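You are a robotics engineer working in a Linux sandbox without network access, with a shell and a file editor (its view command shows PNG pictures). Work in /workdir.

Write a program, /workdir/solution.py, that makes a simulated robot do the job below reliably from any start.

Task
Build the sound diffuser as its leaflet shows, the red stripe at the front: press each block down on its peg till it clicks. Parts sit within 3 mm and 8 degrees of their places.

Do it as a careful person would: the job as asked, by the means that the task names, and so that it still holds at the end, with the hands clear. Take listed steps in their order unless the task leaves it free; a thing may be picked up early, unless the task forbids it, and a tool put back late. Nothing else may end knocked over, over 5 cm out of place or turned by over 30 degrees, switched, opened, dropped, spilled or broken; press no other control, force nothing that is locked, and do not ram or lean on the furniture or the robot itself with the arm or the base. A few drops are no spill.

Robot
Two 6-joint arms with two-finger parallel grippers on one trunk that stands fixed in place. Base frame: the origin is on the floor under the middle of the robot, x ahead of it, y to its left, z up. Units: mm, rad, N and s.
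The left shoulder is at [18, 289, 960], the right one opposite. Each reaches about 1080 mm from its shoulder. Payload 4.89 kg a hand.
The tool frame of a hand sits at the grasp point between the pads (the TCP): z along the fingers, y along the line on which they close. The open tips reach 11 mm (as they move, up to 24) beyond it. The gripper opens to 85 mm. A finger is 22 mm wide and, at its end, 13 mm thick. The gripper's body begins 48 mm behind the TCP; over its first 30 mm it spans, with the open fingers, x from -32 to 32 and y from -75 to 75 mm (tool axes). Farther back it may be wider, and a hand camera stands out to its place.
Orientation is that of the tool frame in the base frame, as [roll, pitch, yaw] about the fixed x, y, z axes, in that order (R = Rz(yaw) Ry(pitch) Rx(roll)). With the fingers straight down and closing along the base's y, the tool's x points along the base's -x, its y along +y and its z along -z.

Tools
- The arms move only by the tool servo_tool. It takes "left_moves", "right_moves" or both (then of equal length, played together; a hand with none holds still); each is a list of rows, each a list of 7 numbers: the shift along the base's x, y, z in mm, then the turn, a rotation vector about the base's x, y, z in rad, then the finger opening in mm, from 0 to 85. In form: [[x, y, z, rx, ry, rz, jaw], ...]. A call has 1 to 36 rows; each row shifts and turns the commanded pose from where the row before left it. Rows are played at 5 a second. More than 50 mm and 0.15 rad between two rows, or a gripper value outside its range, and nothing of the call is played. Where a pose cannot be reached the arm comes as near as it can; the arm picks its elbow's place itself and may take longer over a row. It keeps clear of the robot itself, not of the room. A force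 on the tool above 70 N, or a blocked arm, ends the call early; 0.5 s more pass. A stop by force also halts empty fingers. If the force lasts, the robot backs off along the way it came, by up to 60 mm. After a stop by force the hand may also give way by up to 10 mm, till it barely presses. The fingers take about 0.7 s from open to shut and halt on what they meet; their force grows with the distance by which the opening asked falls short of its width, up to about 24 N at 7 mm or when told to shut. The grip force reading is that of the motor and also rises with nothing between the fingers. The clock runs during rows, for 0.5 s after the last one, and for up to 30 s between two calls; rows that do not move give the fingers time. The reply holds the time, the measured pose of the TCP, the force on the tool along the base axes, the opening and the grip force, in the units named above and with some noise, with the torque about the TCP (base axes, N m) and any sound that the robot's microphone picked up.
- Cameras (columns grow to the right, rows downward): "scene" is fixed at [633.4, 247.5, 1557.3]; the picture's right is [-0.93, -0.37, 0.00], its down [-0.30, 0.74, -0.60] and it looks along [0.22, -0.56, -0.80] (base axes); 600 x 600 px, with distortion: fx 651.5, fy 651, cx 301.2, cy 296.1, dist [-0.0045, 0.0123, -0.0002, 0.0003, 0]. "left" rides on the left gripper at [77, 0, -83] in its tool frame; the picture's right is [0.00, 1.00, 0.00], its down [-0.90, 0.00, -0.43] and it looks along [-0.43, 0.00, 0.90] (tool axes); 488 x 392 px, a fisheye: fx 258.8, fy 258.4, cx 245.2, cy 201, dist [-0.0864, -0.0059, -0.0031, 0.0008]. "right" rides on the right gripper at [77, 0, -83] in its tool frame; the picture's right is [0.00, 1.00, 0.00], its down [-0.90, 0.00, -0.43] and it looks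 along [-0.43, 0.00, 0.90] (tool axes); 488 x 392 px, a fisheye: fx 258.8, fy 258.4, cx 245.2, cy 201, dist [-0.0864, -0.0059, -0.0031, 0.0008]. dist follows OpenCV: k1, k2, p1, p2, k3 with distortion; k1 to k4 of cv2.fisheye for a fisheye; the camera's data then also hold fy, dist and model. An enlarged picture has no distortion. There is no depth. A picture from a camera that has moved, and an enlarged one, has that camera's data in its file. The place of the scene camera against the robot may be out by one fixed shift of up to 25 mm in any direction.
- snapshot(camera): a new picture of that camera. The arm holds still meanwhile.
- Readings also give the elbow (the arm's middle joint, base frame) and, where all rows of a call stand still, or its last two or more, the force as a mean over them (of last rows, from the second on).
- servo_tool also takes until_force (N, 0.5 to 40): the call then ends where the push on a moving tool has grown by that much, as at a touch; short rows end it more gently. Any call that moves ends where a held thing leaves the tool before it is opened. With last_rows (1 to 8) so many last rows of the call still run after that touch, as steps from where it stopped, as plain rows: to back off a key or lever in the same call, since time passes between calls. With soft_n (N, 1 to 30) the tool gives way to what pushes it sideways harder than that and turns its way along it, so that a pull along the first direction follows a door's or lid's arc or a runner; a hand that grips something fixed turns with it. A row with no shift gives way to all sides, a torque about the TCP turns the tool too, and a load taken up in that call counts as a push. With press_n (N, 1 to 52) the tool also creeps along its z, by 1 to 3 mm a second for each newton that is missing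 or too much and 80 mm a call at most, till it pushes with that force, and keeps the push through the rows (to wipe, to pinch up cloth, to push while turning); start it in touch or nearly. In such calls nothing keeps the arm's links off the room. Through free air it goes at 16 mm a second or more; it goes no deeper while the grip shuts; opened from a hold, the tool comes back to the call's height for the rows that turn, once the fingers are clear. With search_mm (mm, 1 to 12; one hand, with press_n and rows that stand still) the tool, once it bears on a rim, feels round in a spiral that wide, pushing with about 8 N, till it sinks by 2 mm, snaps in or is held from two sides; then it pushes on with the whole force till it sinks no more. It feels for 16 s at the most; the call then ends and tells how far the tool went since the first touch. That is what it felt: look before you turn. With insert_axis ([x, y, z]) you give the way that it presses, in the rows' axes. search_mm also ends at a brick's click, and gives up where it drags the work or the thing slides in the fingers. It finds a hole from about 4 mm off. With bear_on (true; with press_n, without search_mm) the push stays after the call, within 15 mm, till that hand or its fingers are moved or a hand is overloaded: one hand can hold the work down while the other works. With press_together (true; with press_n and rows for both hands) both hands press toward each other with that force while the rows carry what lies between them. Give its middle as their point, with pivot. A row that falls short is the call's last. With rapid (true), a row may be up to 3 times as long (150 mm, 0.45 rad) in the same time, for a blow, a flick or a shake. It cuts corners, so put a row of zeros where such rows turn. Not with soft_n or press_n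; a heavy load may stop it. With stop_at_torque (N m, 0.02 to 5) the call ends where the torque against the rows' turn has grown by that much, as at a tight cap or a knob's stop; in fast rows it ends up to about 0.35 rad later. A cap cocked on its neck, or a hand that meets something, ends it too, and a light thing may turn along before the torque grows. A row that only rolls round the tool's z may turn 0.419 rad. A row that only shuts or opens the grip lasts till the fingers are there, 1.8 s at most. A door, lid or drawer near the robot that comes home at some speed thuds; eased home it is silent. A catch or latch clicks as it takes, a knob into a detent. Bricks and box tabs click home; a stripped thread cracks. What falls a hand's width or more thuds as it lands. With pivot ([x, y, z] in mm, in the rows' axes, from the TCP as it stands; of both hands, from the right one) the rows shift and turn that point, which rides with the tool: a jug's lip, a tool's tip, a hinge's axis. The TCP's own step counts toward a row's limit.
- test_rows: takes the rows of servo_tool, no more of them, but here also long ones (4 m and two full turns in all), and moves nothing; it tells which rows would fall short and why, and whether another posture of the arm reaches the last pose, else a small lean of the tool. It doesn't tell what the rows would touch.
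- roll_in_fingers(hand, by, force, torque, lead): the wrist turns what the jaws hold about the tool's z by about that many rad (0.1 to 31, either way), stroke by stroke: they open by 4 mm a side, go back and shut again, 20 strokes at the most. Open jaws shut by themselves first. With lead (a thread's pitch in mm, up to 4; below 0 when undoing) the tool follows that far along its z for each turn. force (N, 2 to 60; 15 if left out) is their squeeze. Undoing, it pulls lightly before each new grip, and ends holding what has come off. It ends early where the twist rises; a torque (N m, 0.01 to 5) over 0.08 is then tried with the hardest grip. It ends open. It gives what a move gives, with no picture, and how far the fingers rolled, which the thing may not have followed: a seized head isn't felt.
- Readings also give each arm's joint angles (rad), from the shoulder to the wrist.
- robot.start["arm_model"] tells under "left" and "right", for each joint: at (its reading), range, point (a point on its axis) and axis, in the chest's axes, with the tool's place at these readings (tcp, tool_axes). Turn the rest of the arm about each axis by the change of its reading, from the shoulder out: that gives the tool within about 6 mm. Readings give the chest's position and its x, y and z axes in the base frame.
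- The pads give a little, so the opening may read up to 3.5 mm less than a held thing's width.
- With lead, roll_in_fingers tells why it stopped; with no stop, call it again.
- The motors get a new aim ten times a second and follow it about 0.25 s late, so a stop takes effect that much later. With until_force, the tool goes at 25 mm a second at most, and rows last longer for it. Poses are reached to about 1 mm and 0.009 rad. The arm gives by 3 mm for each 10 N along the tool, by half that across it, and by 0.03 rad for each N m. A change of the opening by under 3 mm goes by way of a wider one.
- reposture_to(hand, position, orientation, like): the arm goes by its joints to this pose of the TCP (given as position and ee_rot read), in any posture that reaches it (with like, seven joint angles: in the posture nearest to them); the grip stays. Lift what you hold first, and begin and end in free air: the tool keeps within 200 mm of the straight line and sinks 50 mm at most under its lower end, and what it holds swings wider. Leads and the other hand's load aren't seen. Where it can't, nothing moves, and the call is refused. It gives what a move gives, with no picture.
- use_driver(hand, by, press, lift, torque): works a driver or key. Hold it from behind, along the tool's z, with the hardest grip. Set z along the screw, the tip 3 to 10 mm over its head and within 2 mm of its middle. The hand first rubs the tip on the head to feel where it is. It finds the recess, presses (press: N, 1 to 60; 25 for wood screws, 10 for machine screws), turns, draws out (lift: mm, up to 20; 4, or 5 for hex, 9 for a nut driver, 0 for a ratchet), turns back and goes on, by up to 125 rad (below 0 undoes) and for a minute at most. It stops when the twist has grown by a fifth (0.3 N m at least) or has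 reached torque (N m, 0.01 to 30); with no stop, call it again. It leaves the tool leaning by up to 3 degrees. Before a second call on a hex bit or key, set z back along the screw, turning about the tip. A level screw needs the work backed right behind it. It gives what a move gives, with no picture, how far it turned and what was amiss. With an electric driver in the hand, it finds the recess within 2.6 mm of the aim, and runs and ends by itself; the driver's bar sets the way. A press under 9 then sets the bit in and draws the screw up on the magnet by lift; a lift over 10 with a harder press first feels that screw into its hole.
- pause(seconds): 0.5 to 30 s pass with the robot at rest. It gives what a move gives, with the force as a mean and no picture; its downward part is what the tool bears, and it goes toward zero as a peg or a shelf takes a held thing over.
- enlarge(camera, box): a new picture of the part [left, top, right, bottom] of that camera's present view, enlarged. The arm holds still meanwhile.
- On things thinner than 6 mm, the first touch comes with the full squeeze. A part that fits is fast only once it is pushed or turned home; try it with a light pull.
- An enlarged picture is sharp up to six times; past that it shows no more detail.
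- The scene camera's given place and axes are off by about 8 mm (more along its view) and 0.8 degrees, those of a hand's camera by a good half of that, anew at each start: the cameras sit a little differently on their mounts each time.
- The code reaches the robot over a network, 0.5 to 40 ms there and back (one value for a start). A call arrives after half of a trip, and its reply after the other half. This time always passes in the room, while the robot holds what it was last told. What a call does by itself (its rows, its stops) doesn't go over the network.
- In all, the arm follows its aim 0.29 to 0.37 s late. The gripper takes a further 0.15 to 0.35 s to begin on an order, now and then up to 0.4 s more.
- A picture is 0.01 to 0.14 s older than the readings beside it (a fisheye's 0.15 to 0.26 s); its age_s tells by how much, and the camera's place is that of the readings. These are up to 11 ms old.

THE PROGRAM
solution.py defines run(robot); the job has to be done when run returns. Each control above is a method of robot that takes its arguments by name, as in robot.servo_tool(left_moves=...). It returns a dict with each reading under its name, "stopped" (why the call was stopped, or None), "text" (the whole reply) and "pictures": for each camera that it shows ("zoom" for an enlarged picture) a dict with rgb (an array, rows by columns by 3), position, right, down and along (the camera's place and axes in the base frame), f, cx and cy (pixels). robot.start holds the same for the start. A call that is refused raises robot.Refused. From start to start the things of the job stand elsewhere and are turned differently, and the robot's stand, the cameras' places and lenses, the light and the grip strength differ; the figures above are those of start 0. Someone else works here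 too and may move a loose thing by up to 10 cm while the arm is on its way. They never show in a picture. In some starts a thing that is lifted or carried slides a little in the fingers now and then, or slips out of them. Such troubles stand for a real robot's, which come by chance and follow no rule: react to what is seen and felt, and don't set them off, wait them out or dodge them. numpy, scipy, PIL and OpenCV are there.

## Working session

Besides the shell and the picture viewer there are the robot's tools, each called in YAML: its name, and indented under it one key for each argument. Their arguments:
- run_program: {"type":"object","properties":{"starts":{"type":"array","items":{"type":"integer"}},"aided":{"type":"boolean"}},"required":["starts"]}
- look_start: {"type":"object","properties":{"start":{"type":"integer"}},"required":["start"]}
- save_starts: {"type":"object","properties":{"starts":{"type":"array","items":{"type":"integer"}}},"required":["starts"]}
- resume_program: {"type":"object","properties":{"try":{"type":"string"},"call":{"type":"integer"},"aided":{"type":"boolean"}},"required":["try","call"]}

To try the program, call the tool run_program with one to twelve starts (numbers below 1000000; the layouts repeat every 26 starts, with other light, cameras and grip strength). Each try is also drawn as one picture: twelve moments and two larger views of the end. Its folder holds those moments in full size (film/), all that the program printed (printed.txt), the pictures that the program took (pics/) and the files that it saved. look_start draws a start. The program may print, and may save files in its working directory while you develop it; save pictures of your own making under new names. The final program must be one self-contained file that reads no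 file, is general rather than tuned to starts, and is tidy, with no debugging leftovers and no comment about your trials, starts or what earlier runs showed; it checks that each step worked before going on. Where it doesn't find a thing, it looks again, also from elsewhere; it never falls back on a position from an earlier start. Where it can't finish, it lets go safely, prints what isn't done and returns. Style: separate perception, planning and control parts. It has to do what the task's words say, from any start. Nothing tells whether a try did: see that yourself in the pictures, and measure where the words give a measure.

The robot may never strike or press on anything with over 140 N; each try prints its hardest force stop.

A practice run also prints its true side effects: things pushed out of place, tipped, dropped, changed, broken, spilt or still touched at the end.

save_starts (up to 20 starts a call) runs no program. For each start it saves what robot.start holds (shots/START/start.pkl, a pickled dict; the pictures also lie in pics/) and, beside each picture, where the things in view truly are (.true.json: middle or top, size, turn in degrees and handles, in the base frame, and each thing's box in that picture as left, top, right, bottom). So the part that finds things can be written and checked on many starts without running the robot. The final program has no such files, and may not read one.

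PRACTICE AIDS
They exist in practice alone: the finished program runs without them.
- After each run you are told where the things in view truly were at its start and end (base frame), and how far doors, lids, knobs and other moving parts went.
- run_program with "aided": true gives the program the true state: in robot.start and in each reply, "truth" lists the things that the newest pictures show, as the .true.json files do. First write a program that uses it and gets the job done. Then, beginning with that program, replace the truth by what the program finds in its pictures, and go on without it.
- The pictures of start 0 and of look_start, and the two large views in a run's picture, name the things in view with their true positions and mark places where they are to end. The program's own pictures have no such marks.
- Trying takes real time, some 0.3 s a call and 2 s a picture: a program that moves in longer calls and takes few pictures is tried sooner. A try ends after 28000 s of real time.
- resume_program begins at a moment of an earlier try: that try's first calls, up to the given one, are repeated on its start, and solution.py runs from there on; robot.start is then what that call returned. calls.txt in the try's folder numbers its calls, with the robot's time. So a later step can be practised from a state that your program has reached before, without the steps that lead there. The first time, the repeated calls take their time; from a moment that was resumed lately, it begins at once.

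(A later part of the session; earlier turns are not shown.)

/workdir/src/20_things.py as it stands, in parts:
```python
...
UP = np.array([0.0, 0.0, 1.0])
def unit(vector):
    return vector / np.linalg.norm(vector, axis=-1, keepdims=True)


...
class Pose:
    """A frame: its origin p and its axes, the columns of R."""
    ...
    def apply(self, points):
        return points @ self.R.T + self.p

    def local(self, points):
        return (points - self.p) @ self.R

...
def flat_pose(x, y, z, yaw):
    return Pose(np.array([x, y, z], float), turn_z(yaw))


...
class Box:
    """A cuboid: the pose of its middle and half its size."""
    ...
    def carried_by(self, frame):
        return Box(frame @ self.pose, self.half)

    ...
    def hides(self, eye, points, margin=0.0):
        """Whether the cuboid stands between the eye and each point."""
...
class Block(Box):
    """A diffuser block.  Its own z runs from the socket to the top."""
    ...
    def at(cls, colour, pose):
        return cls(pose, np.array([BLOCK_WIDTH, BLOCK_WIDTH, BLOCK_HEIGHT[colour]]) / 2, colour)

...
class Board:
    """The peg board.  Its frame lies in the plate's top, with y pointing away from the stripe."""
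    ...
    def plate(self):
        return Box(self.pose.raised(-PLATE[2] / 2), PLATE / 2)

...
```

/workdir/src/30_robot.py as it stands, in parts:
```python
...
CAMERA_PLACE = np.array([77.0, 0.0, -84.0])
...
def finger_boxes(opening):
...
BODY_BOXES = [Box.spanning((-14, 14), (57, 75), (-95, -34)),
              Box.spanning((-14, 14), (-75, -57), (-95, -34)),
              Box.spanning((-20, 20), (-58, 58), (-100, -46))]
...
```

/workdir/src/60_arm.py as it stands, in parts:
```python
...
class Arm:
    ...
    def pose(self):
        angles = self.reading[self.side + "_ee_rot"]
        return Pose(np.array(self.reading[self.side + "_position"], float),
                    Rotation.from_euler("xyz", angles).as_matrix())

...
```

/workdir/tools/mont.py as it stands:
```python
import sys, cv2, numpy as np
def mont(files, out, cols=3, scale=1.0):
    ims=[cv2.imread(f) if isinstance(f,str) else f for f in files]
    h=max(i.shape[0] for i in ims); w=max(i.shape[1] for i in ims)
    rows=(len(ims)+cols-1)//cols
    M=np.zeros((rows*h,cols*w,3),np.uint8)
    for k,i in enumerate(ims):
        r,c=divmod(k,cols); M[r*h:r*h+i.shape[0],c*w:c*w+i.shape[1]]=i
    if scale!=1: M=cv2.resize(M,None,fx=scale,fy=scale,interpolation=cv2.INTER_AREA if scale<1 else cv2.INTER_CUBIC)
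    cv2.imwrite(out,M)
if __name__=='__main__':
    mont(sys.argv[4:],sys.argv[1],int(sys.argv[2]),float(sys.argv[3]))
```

```bash
cd /workdir; ls runs; cat runs/*_start4/log.txt
```

```text
002_start1
005_start2
006_start14
007_start2
008_start2
009_start2
010_start2
011_start2
012_start2
013_start0
013_start10
013_start14
013_start2
013_start21
013_start24
013_start4
013_start7
[2] True (np.float64(669.6442997692187), np.float64(-0.18724740706435786)) [ 1.24 -0.44  0.  ] [-3.47  1.36  5.13] [-0.29, 0.557, 0.0, 1.216, 1.773, 1.574, -0.19]
[4] True (np.float64(669.6442997692186), np.float64(-0.18724740706435783)) [ 1.63 -0.6  -0.3 ] [-5.06 -3.11 -1.85] [0.023, 0.557, 0.0, 1.218, 1.777, 1.574, -0.185]
[6] True (np.float64(669.6442997692187), np.float64(-0.18724740706435788)) [-0.14  0.    1.4 ] [ 1.12  5.26 -2.01] [0.335, 0.555, 0.0, 1.215, 1.766, 1.567, -0.187]
[8] True (np.float64(720.298252982841), np.float64(-0.16094545323802567)) [1.36 1.1  2.9 ] [-1.98  2.32 -0.21] [0.354, 0.775, 0.0, 0.967, 2.084, 1.515, -0.161]
[10] True (np.float64(720.2982529828411), np.float64(-0.16094545323802575)) [-0.09 -1.48  0.5 ] [-1.67  0.67 -4.39] [0.038, 0.77, 0.0, 0.983, 2.096, 1.515, -0.159]
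[12] True (np.float64(720.2982529828411), np.float64(-0.16094545323802567)) [-1.23 -0.86 -0.6 ] [ 1.07 -4.13  0.68] [-0.278, 0.764, 0.0, 0.997, 2.11, 1.51, -0.162]
[14] True (np.float64(576.4208442862312), np.float64(-0.17071042929510535)) [-1.19  0.67  1.09] [-2.92 -0.51  2.51] [-0.033, 0.571, 0.0, 1.58, 2.74, 1.456, -0.173]
[16] True (np.float64(801.2092692437767), np.float64(-1.335386579431459)) [-0.46  0.85  0.34] [-3.84  1.18  3.54] [0.038, 1.093, 0.0, 0.393, 1.482, 1.574, -1.335]
[18] True (np.float64(801.7878915253149), np.float64(-0.1531586994491426)) [-1.38  0.39  0.44] [-1.27  3.84 -0.46] [0.019, 1.091, 0.0, 0.393, 1.48, 1.571, -0.152]
[20] True (np.float64(801.2092692437768), np.float64(1.0288593187298347)) [-0.94  0.28  0.54] [-0.89 -2.4  -1.64] [0.002, 1.084, 0.0, 0.408, 1.494, 1.571, 1.031]
[22] True (np.float64(539.1954728387716), np.float64(-0.04984662126359794)) [-2.   0.7  0.6] [ 3.79 -0.    0.  ] [-0.061, 0.454, 0.0, 1.709, 2.763, 1.532, -0.049]
[24] real 43 cpu 0
```

```bash
cd /workdir; python3 tools/mont.py view/a.png 4 1 $(ls runs/013_start24/pics/*.png | tail -13 | grep -v '023_right'); python3 tools/mont.py view/b.png 4 1 $(for s in 0 2 4 7 10 14 21 24; do ls runs/013_start$s/pics/*_right.png | sed -n 3p; done) $(for s in 0 2 4 21; do ls runs/013_start$s/pics/*_right.png | sed -n 6p; done)
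python3 - <<'EOF'
import pickle
s,c=pickle.load(open('/workdir/runs/013_start24/rec.pkl','rb'))
print([t for t in c[-1][2]['truth'] if 'leaflet' in t['name']])
EOF
```

```text
[{'name': 'diffuser leaflet', 'centre': [1184.0, -246.0, 873.0], 'size': [420.0, 193.0, 265.0], 'yaw': -97.0, 'tilt': 0, 'foot_top_z': [740.0, 1005.0]}]
```

View /workdir/view/a.png

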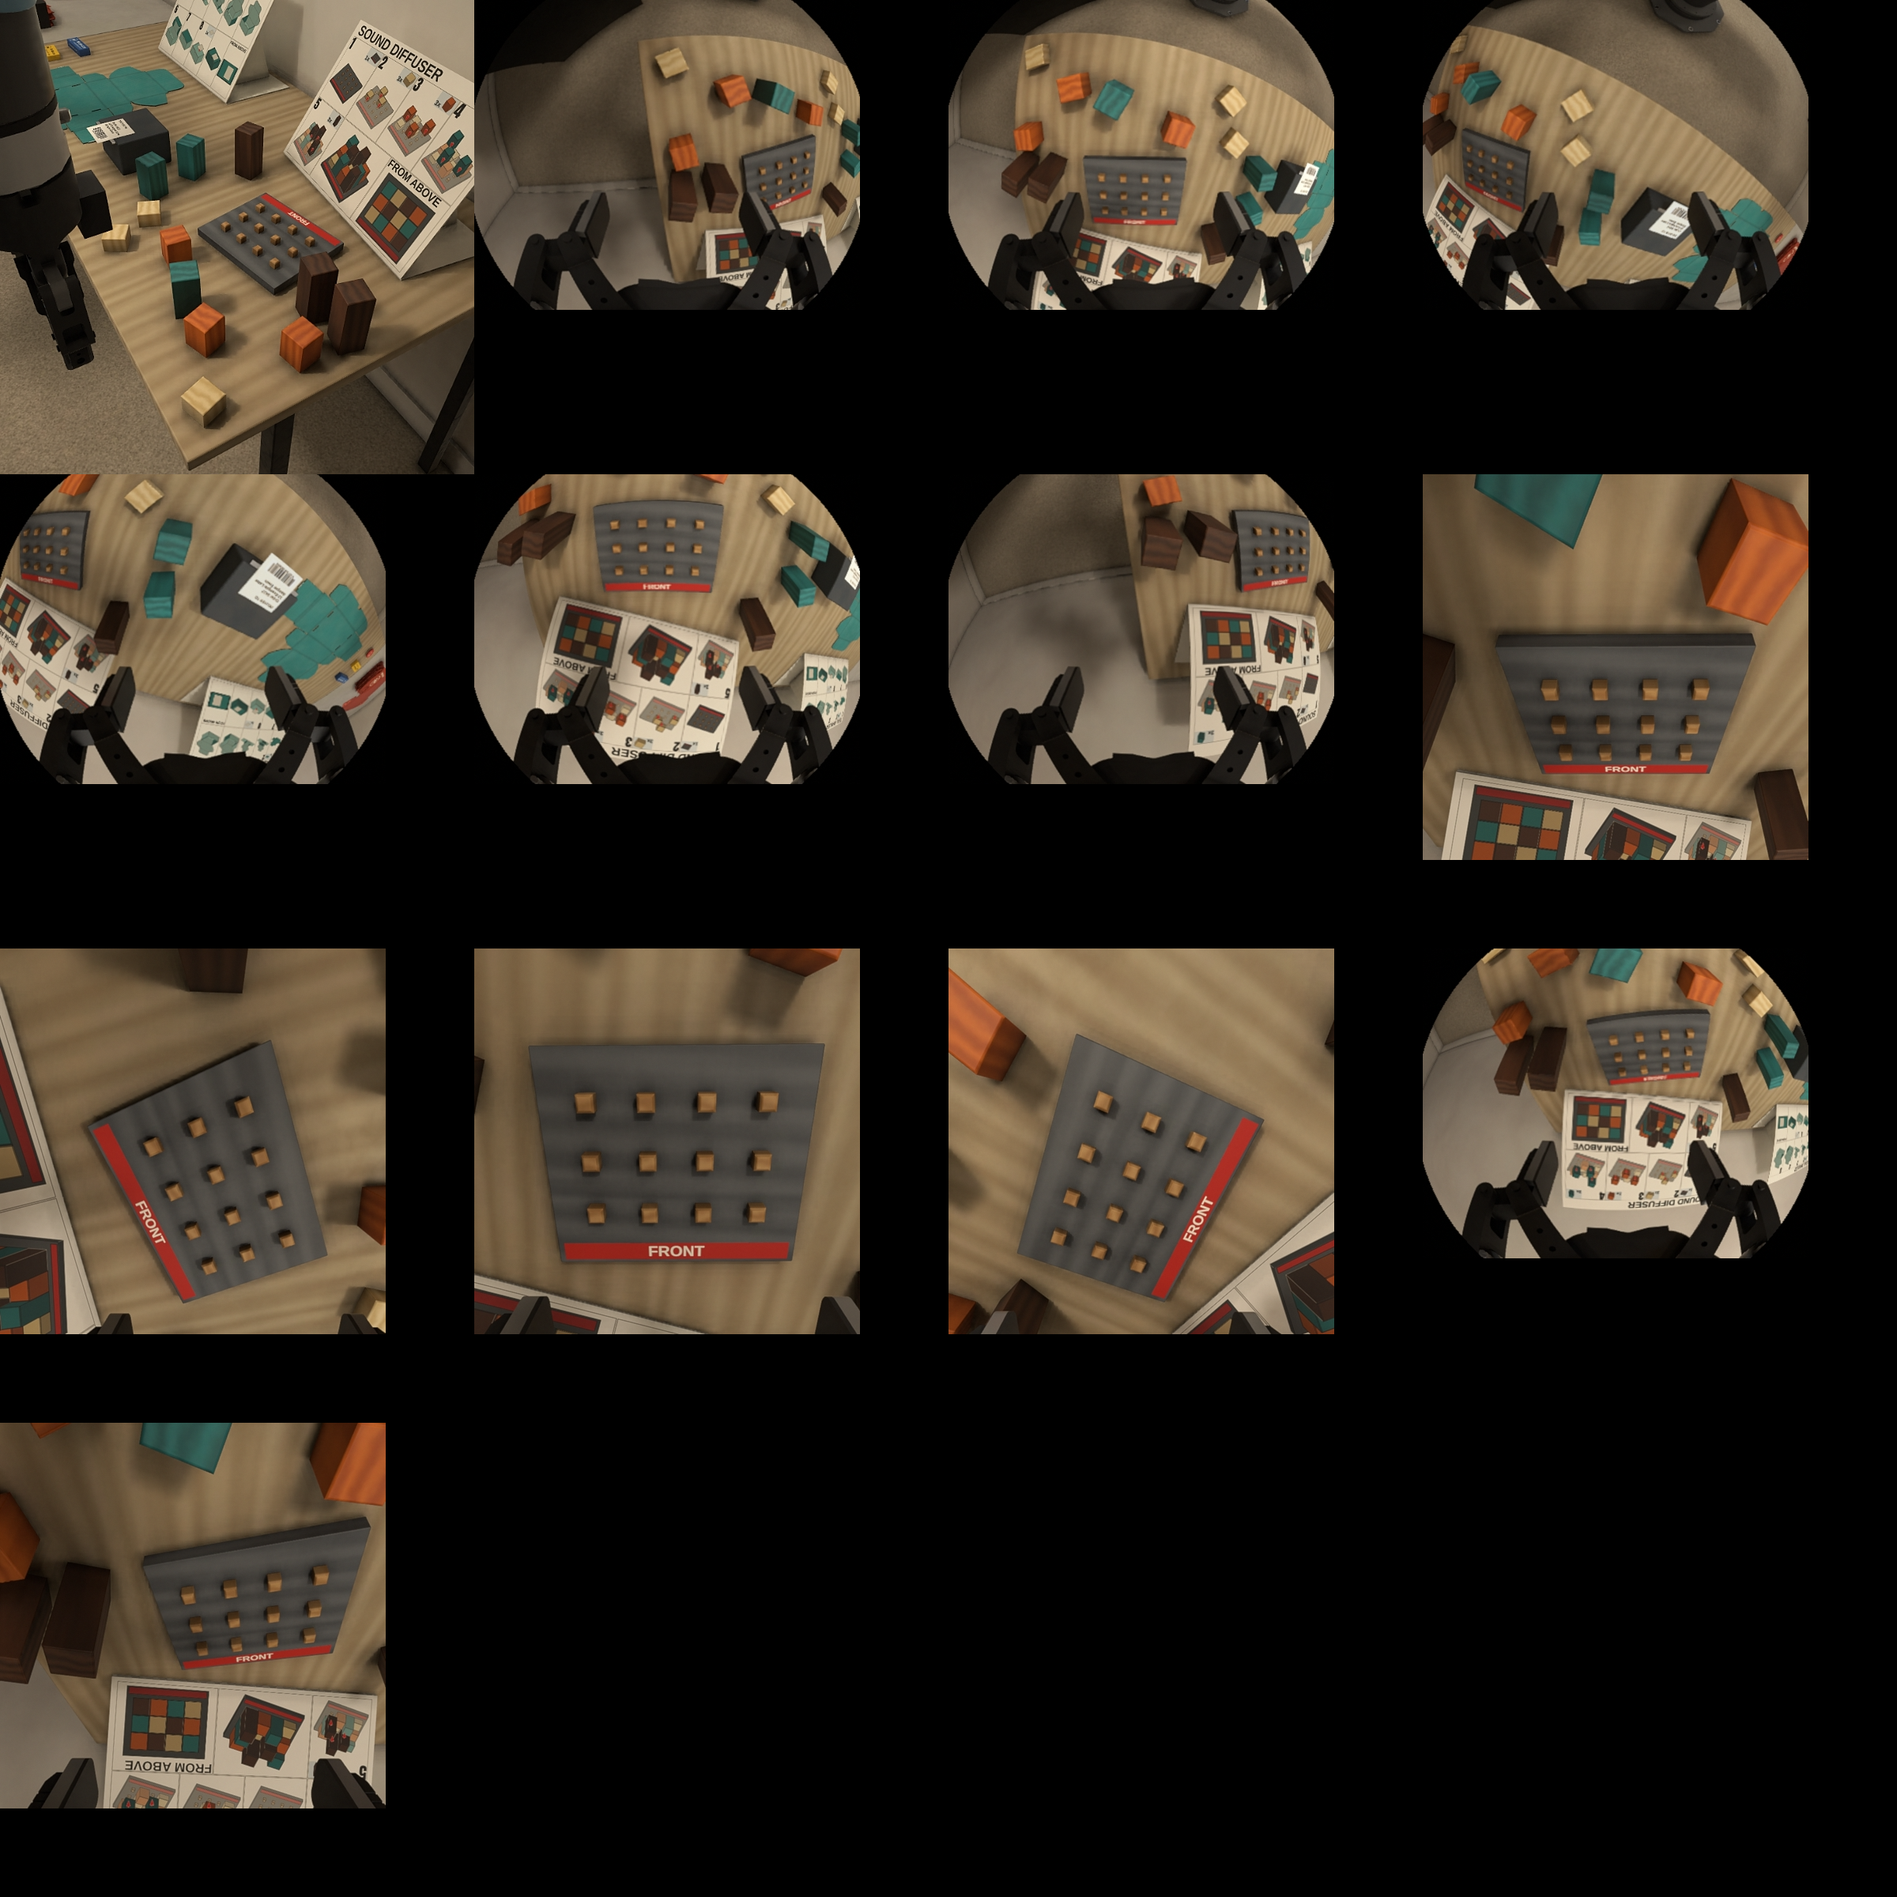

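View /workdir/view/b.png

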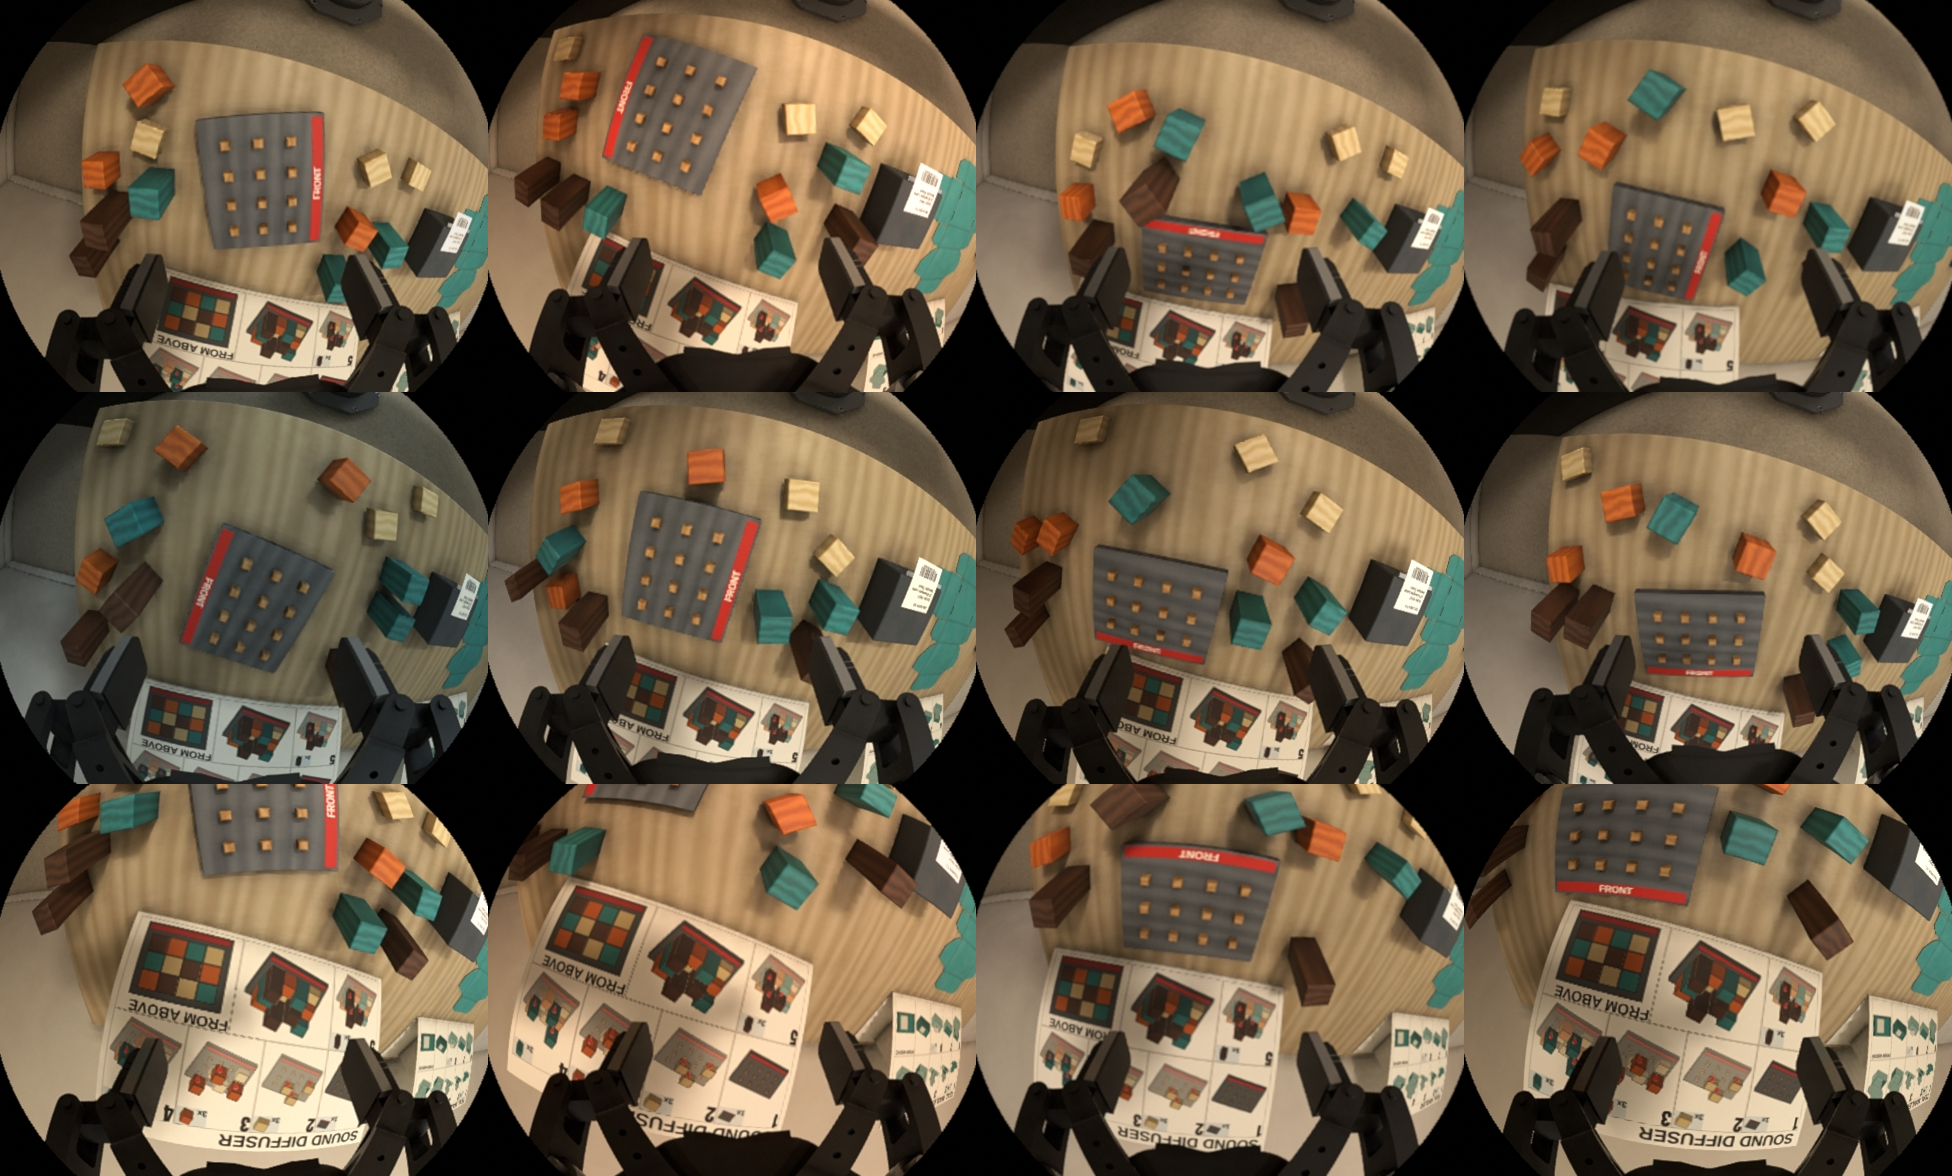

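```bash
cd /workdir; cat > src/40_view.py <<'EOF'
# ======================================================================================
# Perception
# ======================================================================================

class Lens:
    """Maps points in a camera's frame to pixels, for a fisheye or an undistorted picture."""
    WIDEST = 1.05

    def __init__(self, picture):
        self.focal = np.array([picture["f"], picture.get("fy", picture["f"])])
        self.centre = np.array([picture["cx"], picture["cy"]])
        self.size = np.array(picture["rgb"].shape[1::-1])
        self.fisheye = picture["dist"] if picture.get("model") == "fisheye" else None

    def project(self, points):
        side, depth = points[..., :2], points[..., 2:]
        if self.fisheye is None:
            return side / np.maximum(depth, 1.0) * self.focal + self.centre
        radius = np.hypot(side[..., :1], side[..., 1:]) + 1e-9
        angle = np.minimum(np.arctan2(radius, depth), 1.5)
        bent = angle * np.polyval([*self.fisheye[::-1], 1.0], angle ** 2)
        return side * (bent / radius) * self.focal + self.centre

    def rays(self, pixels):
        side = (pixels - self.centre) / self.focal
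        if self.fisheye is not None:
            bent = np.linalg.norm(side, axis=-1, keepdims=True) + 1e-9
            angles = np.linspace(0, 1.4, 500)
            angle = np.interp(bent, angles * np.polyval([*self.fisheye[::-1], 1.0], angles ** 2), angles)
            side = side * np.tan(angle) / bent
        return unit(np.concatenate([side, np.ones_like(side[..., :1])], -1))

    def covers(self, points):
        pixels = self.project(points)
        inside = ((pixels > 2) & (pixels < self.size - 3)).all(-1)
        return inside & (points[..., 2] > np.cos(self.WIDEST) * np.linalg.norm(points, axis=-1))


@dataclass
class Camera:
    """What is known of the hand camera: its pose on the tool and the table's tint in its pictures."""
    mount: Pose
    tint: np.ndarray = field(default_factory=lambda: np.zeros(2))


def chroma(shades):
    return np.stack([shades[..., 0] - shades[..., 1], shades[..., 2] - shades[..., 1]], -1)


def lookup(image, pixels):
    """Bilinear samples of an image at any array of pixel places."""
    flat = pixels.reshape(-1, 2).astype(np.float32)
    padded = np.pad(flat, ((0, 512 - len(flat) % 512), (0, 0))).reshape(-1, 512, 2)
    found = cv2.remap(image, padded, None, cv2.INTER_LINEAR, borderMode=cv2.BORDER_REPLICATE)
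    return found.reshape(-1, *image.shape[2:])[:len(flat)].reshape(pixels.shape[:-1] + image.shape[2:])


class View:
    """A picture of the hand camera, with the tool's pose and opening at that moment."""

    def __init__(self, picture, camera, tool, opening):
        self.lens, self.camera, self.tool, self.opening = Lens(picture), camera, tool, opening
        self.rgb = cv2.GaussianBlur(picture["rgb"].astype(np.float32), (0, 0), 0.7)
        self.shades = np.log(self.rgb + 8)
        self.hand = [box.carried_by(tool) for box in finger_boxes(opening) + BODY_BOXES]

    @property
    def eye(self):
        return self.tool @ self.camera.mount

    def project(self, points):
        return self.lens.project(self.eye.local(points))

    def sees(self, points, screens=(), hand_margin=2.5):
        """Which points are in the picture and hidden neither by the hand nor by the screens."""
        eye = self.eye
        seen = self.lens.covers(eye.local(points))
        for box in self.hand:
            seen[seen] = ~box.hides(eye.p, points[seen], hand_margin)
        for box in screens:
            seen[seen] = ~box.hides(eye.p, points[seen], -0.3)
        return seen

    def colours(self, points):
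        """Tint against the table's, and brightness, where the points appear."""
        shades = lookup(self.shades, self.project(points))
        return chroma(shades) - self.camera.tint, shades[..., 1]

    def across(self, points, directions):
        """Where points on edges appear, and the edges' normals in the picture."""
        pixels = self.project(points)
        along = unit(self.project(points + directions) - pixels + 1e-9)
        return pixels, along[..., ::-1] * [1, -1]


EOF
cat > tools/dev.py <<'EOF'
import sys,glob,pickle,time,numpy as np,cv2,os
sys.path.insert(0,'/workdir/tools')
from mont import mont
np.set_printoptions(suppress=True,precision=2,linewidth=200)
def log(*a): pass
for f in sorted(glob.glob('/workdir/src/[1-8]*.py')): exec(compile(open(f).read(),f,'exec'),globals())
def tool_of(r,side='right'): return Pose(np.array(r[side+'_position'],float),Rotation.from_euler('xyz',r[side+'_ee_rot']).as_matrix())
def load(d):
    s,calls=pickle.load(open(d+'/rec.pkl','rb')); last=s
    pic=s['pictures']['right']; A=np.c_[pic['right'],pic['down'],pic['along']]
    cam=Camera(Pose(CAMERA_PLACE,Rotation.from_matrix(tool_of(s).R.T@A).as_matrix())); V=[]
    for i,(n,kw,r) in enumerate(calls):
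        if isinstance(r,str): continue
        if 'right_position' in r: last=r
        if n in('snapshot','enlarge') and kw['camera']=='right':
            v=View(list(r['pictures'].values())[0],cam,tool_of(last),last['right_opening']); v.call=i+1; v.truth=r.get('truth'); V.append(v)
    return s,calls,cam,V
def true_things(s,calls=()):
    T={}
    for t in s['truth']+[t for c in calls[-1:] for t in c[2].get('truth',[]) if 'leaflet' in t['name']]: T[(t['name'],tuple(t['centre']))]=t
    T=list(T.values()); b=[t for t in T if 'board' in t['name']][0]
    board=Board(flat_pose(*b['centre'][:2],758,np.radians(b['yaw'])))
    blocks=[Block.at(t['name'].split()[0],flat_pose(*t['centre'][:2],740+t['size'][2]/2,np.radians(t['yaw']))) for t in T if 'block' in t['name']]
    return board,blocks,T
def draw(v,pts_list,scale=2):
    im=cv2.resize(v.rgb[...,::-1].astype('uint8'),None,fx=scale,fy=scale,interpolation=cv2.INTER_CUBIC)
    for P,col in pts_list:
        if len(P):
            for u in v.project(P): cv2.circle(im,tuple(np.round((u+.5)*scale-.5).astype(int)),1,col,-1)
    return im
EOF
cat > exp/col.py <<'EOF'
exec(open('tools/dev.py').read())
for d in sorted(glob.glob('runs/013_*')):
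    s,calls,cam,V=load(d); board,blocks,T=true_things(s,calls)
    g=np.stack(np.meshgrid(np.arange(660,1000,8.),np.arange(-520,0,8.),[740.]),-1).reshape(-1,3)
    scr=[Box(b.pose,b.half+6) for b in blocks]+[Box(board.plate().pose,board.plate().half+6)]
    C=[v.colours(g[v.sees(g,scr)]) for v in V[:6]]
    cam.tint=np.median(np.vstack([c[0] for c in C]),0); L=np.median(np.concatenate([c[1] for c in C]))
    out={}
    top=np.array([[x,y,0] for x in(-10,0,10) for y in (-10,0,10)],float)
    for v in V[:6]:
        for b in blocks:
            P=b.pose.apply(top+UP*b.half[2]); k=v.sees(P,[o for o in scr if o.pose is not b.pose])
            if k.all(): c,l=v.colours(P); out.setdefault(b.colour,[]).append([*np.median(c,0),np.median(l)-L])
        for n,P in (('red',[[x,-72,0] for x in(-70,-50,50,70)]),('grey',[[x,y,0] for x in(-41,0,41) for y in (-14,26,68)])):
            P=board.pose.apply(np.array(P,float)); k=v.sees(P,scr[:-1])
            if k.all(): c,l=v.colours(P); out.setdefault(n,[]).append([*np.median(c,0),np.median(l)-L])
    print(d[-7:],'tint',cam.tint,round(L,2),'sd',np.vstack([c[0] for c in C]).std(0))
    print('   ',' '.join(f'{k[:2]}{np.median(x,0)}' for k,x in sorted(out.items())))
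    print('   ',' '.join(f'{k[:2]}{np.ptp(x,axis=0)}' for k,x in sorted(out.items())))
EOF
python3 exp/col.py
```

```text
_start0 tint [ 0.18 -0.33] 4.91 sd [0.02 0.03]
    br[ 0.17  0.02 -0.81] cr[-0.01 -0.03  0.34] gr[-0.13  0.24 -0.29] or[ 0.47 -0.34 -0.31] re[ 0.71  0.18 -0.56] te[-0.7   0.23 -0.13]
    br[0.08 0.11 0.54] cr[0.06 0.08 0.58] gr[0.07 0.08 0.15] or[0.09 0.27 0.44] re[0.69 0.11 0.41] te[0.15 0.04 0.63]
start10 tint [ 0.07 -0.24] 4.6 sd [0.05 0.02]
    br[ 0.14  0.04 -0.8 ] cr[-0.01 -0.07  0.45] gr[-0.14  0.23 -0.39] or[ 0.47 -0.34 -0.21] re[ 0.41  0.19 -0.5 ] te[-0.69  0.23 -0.07]
    br[0.07 0.06 0.29] cr[0.04 0.04 0.52] gr[0.06 0.05 0.09] or[0.08 0.18 0.3 ] re[0.96 0.09 0.34] te[0.09 0.01 0.27]
start14 tint [ 0.18 -0.33] 4.8 sd [0.04 0.05]
    br[ 0.17  0.02 -0.77] cr[-0.01 -0.06  0.45] gr[-0.14  0.24 -0.29] or[ 0.48 -0.37 -0.27] re[ 0.27  0.15 -0.55] te[-0.72  0.23 -0.04]
    br[0.07 0.07 0.38] cr[0.05 0.04 0.54] gr[0.06 0.07 0.24] or[0.07 0.18 0.34] re[0.6  0.09 0.28] te[0.08 0.01 0.37]
_start2 tint [ 0.24 -0.35] 4.95 sd [0.07 0.05]
    br[ 0.16  0.01 -0.81] cr[-0.05 -0.02  0.42] gr[-0.12  0.23 -0.29] or[ 0.46 -0.35 -0.28] re[ 0.92  0.07 -0.89] te[-0.68  0.22 -0.13]
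    br[0.08 0.12 0.43] cr[0.18 0.11 0.74] gr[0.01 0.01 0.36] or[0.1  0.23 0.47] re[0.35 0.09 0.17] te[0.39 0.14 0.55]
start21 tint [ 0.19 -0.32] 4.83 sd [0.03 0.05]
    br[ 0.17  0.01 -0.78] cr[ 0.   -0.05  0.34] gr[-0.12  0.23 -0.4 ] or[ 0.49 -0.38 -0.3 ] re[ 1.01  0.13 -0.93] te[-0.7   0.22  0.  ]
    br[0.1  0.16 0.71] cr[0.08 0.09 0.83] gr[0.15 0.16 0.4 ] or[0.12 0.32 0.74] re[0.49 0.07 0.19] te[0.16 0.03 0.65]
start24 tint [ 0.18 -0.32] 4.87 sd [0.02 0.02]
    br[ 0.15  0.04 -0.8 ] cr[-0.02 -0.03  0.36] gr[-0.13  0.25 -0.37] or[ 0.47 -0.37 -0.33] re[ 1.    0.11 -0.87] te[-0.67  0.23 -0.07]
    br[0.08 0.08 0.32] cr[0.04 0.08 0.36] gr[0.01 0.01 0.28] or[0.07 0.19 0.35] re[0.35 0.03 0.43] te[0.13 0.02 0.43]
_start4 tint [ 0.2  -0.34] 4.97 sd [0.02 0.02]
    br[ 0.16  0.03 -0.78] cr[-0.01 -0.03  0.37] gr[-0.13  0.24 -0.57] or[ 0.48 -0.38 -0.37] re[ 0.99  0.12 -0.9 ] te[-0.7   0.23 -0.09]
    br[0.05 0.07 0.47] cr[0.11 0.09 0.57] gr[0.12 0.13 0.26] or[0.09 0.19 0.43] re[0.05 0.01 0.17] te[0.14 0.01 0.4 ]
_start7 tint [ 0.19 -0.34] 4.92 sd [0.02 0.02]
    br[ 0.16  0.03 -0.82] cr[-0.01 -0.04  0.35] gr[-0.12  0.24 -0.44] or[ 0.47 -0.37 -0.25] re[ 1.    0.13 -0.87] te[-0.68  0.23 -0.12]
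    br[0.06 0.09 0.55] cr[0.04 0.06 0.27] gr[0.22 0.29 0.18] or[0.12 0.28 0.43] re[0.34 0.08 0.17] te[0.12 0.02 0.38]
```

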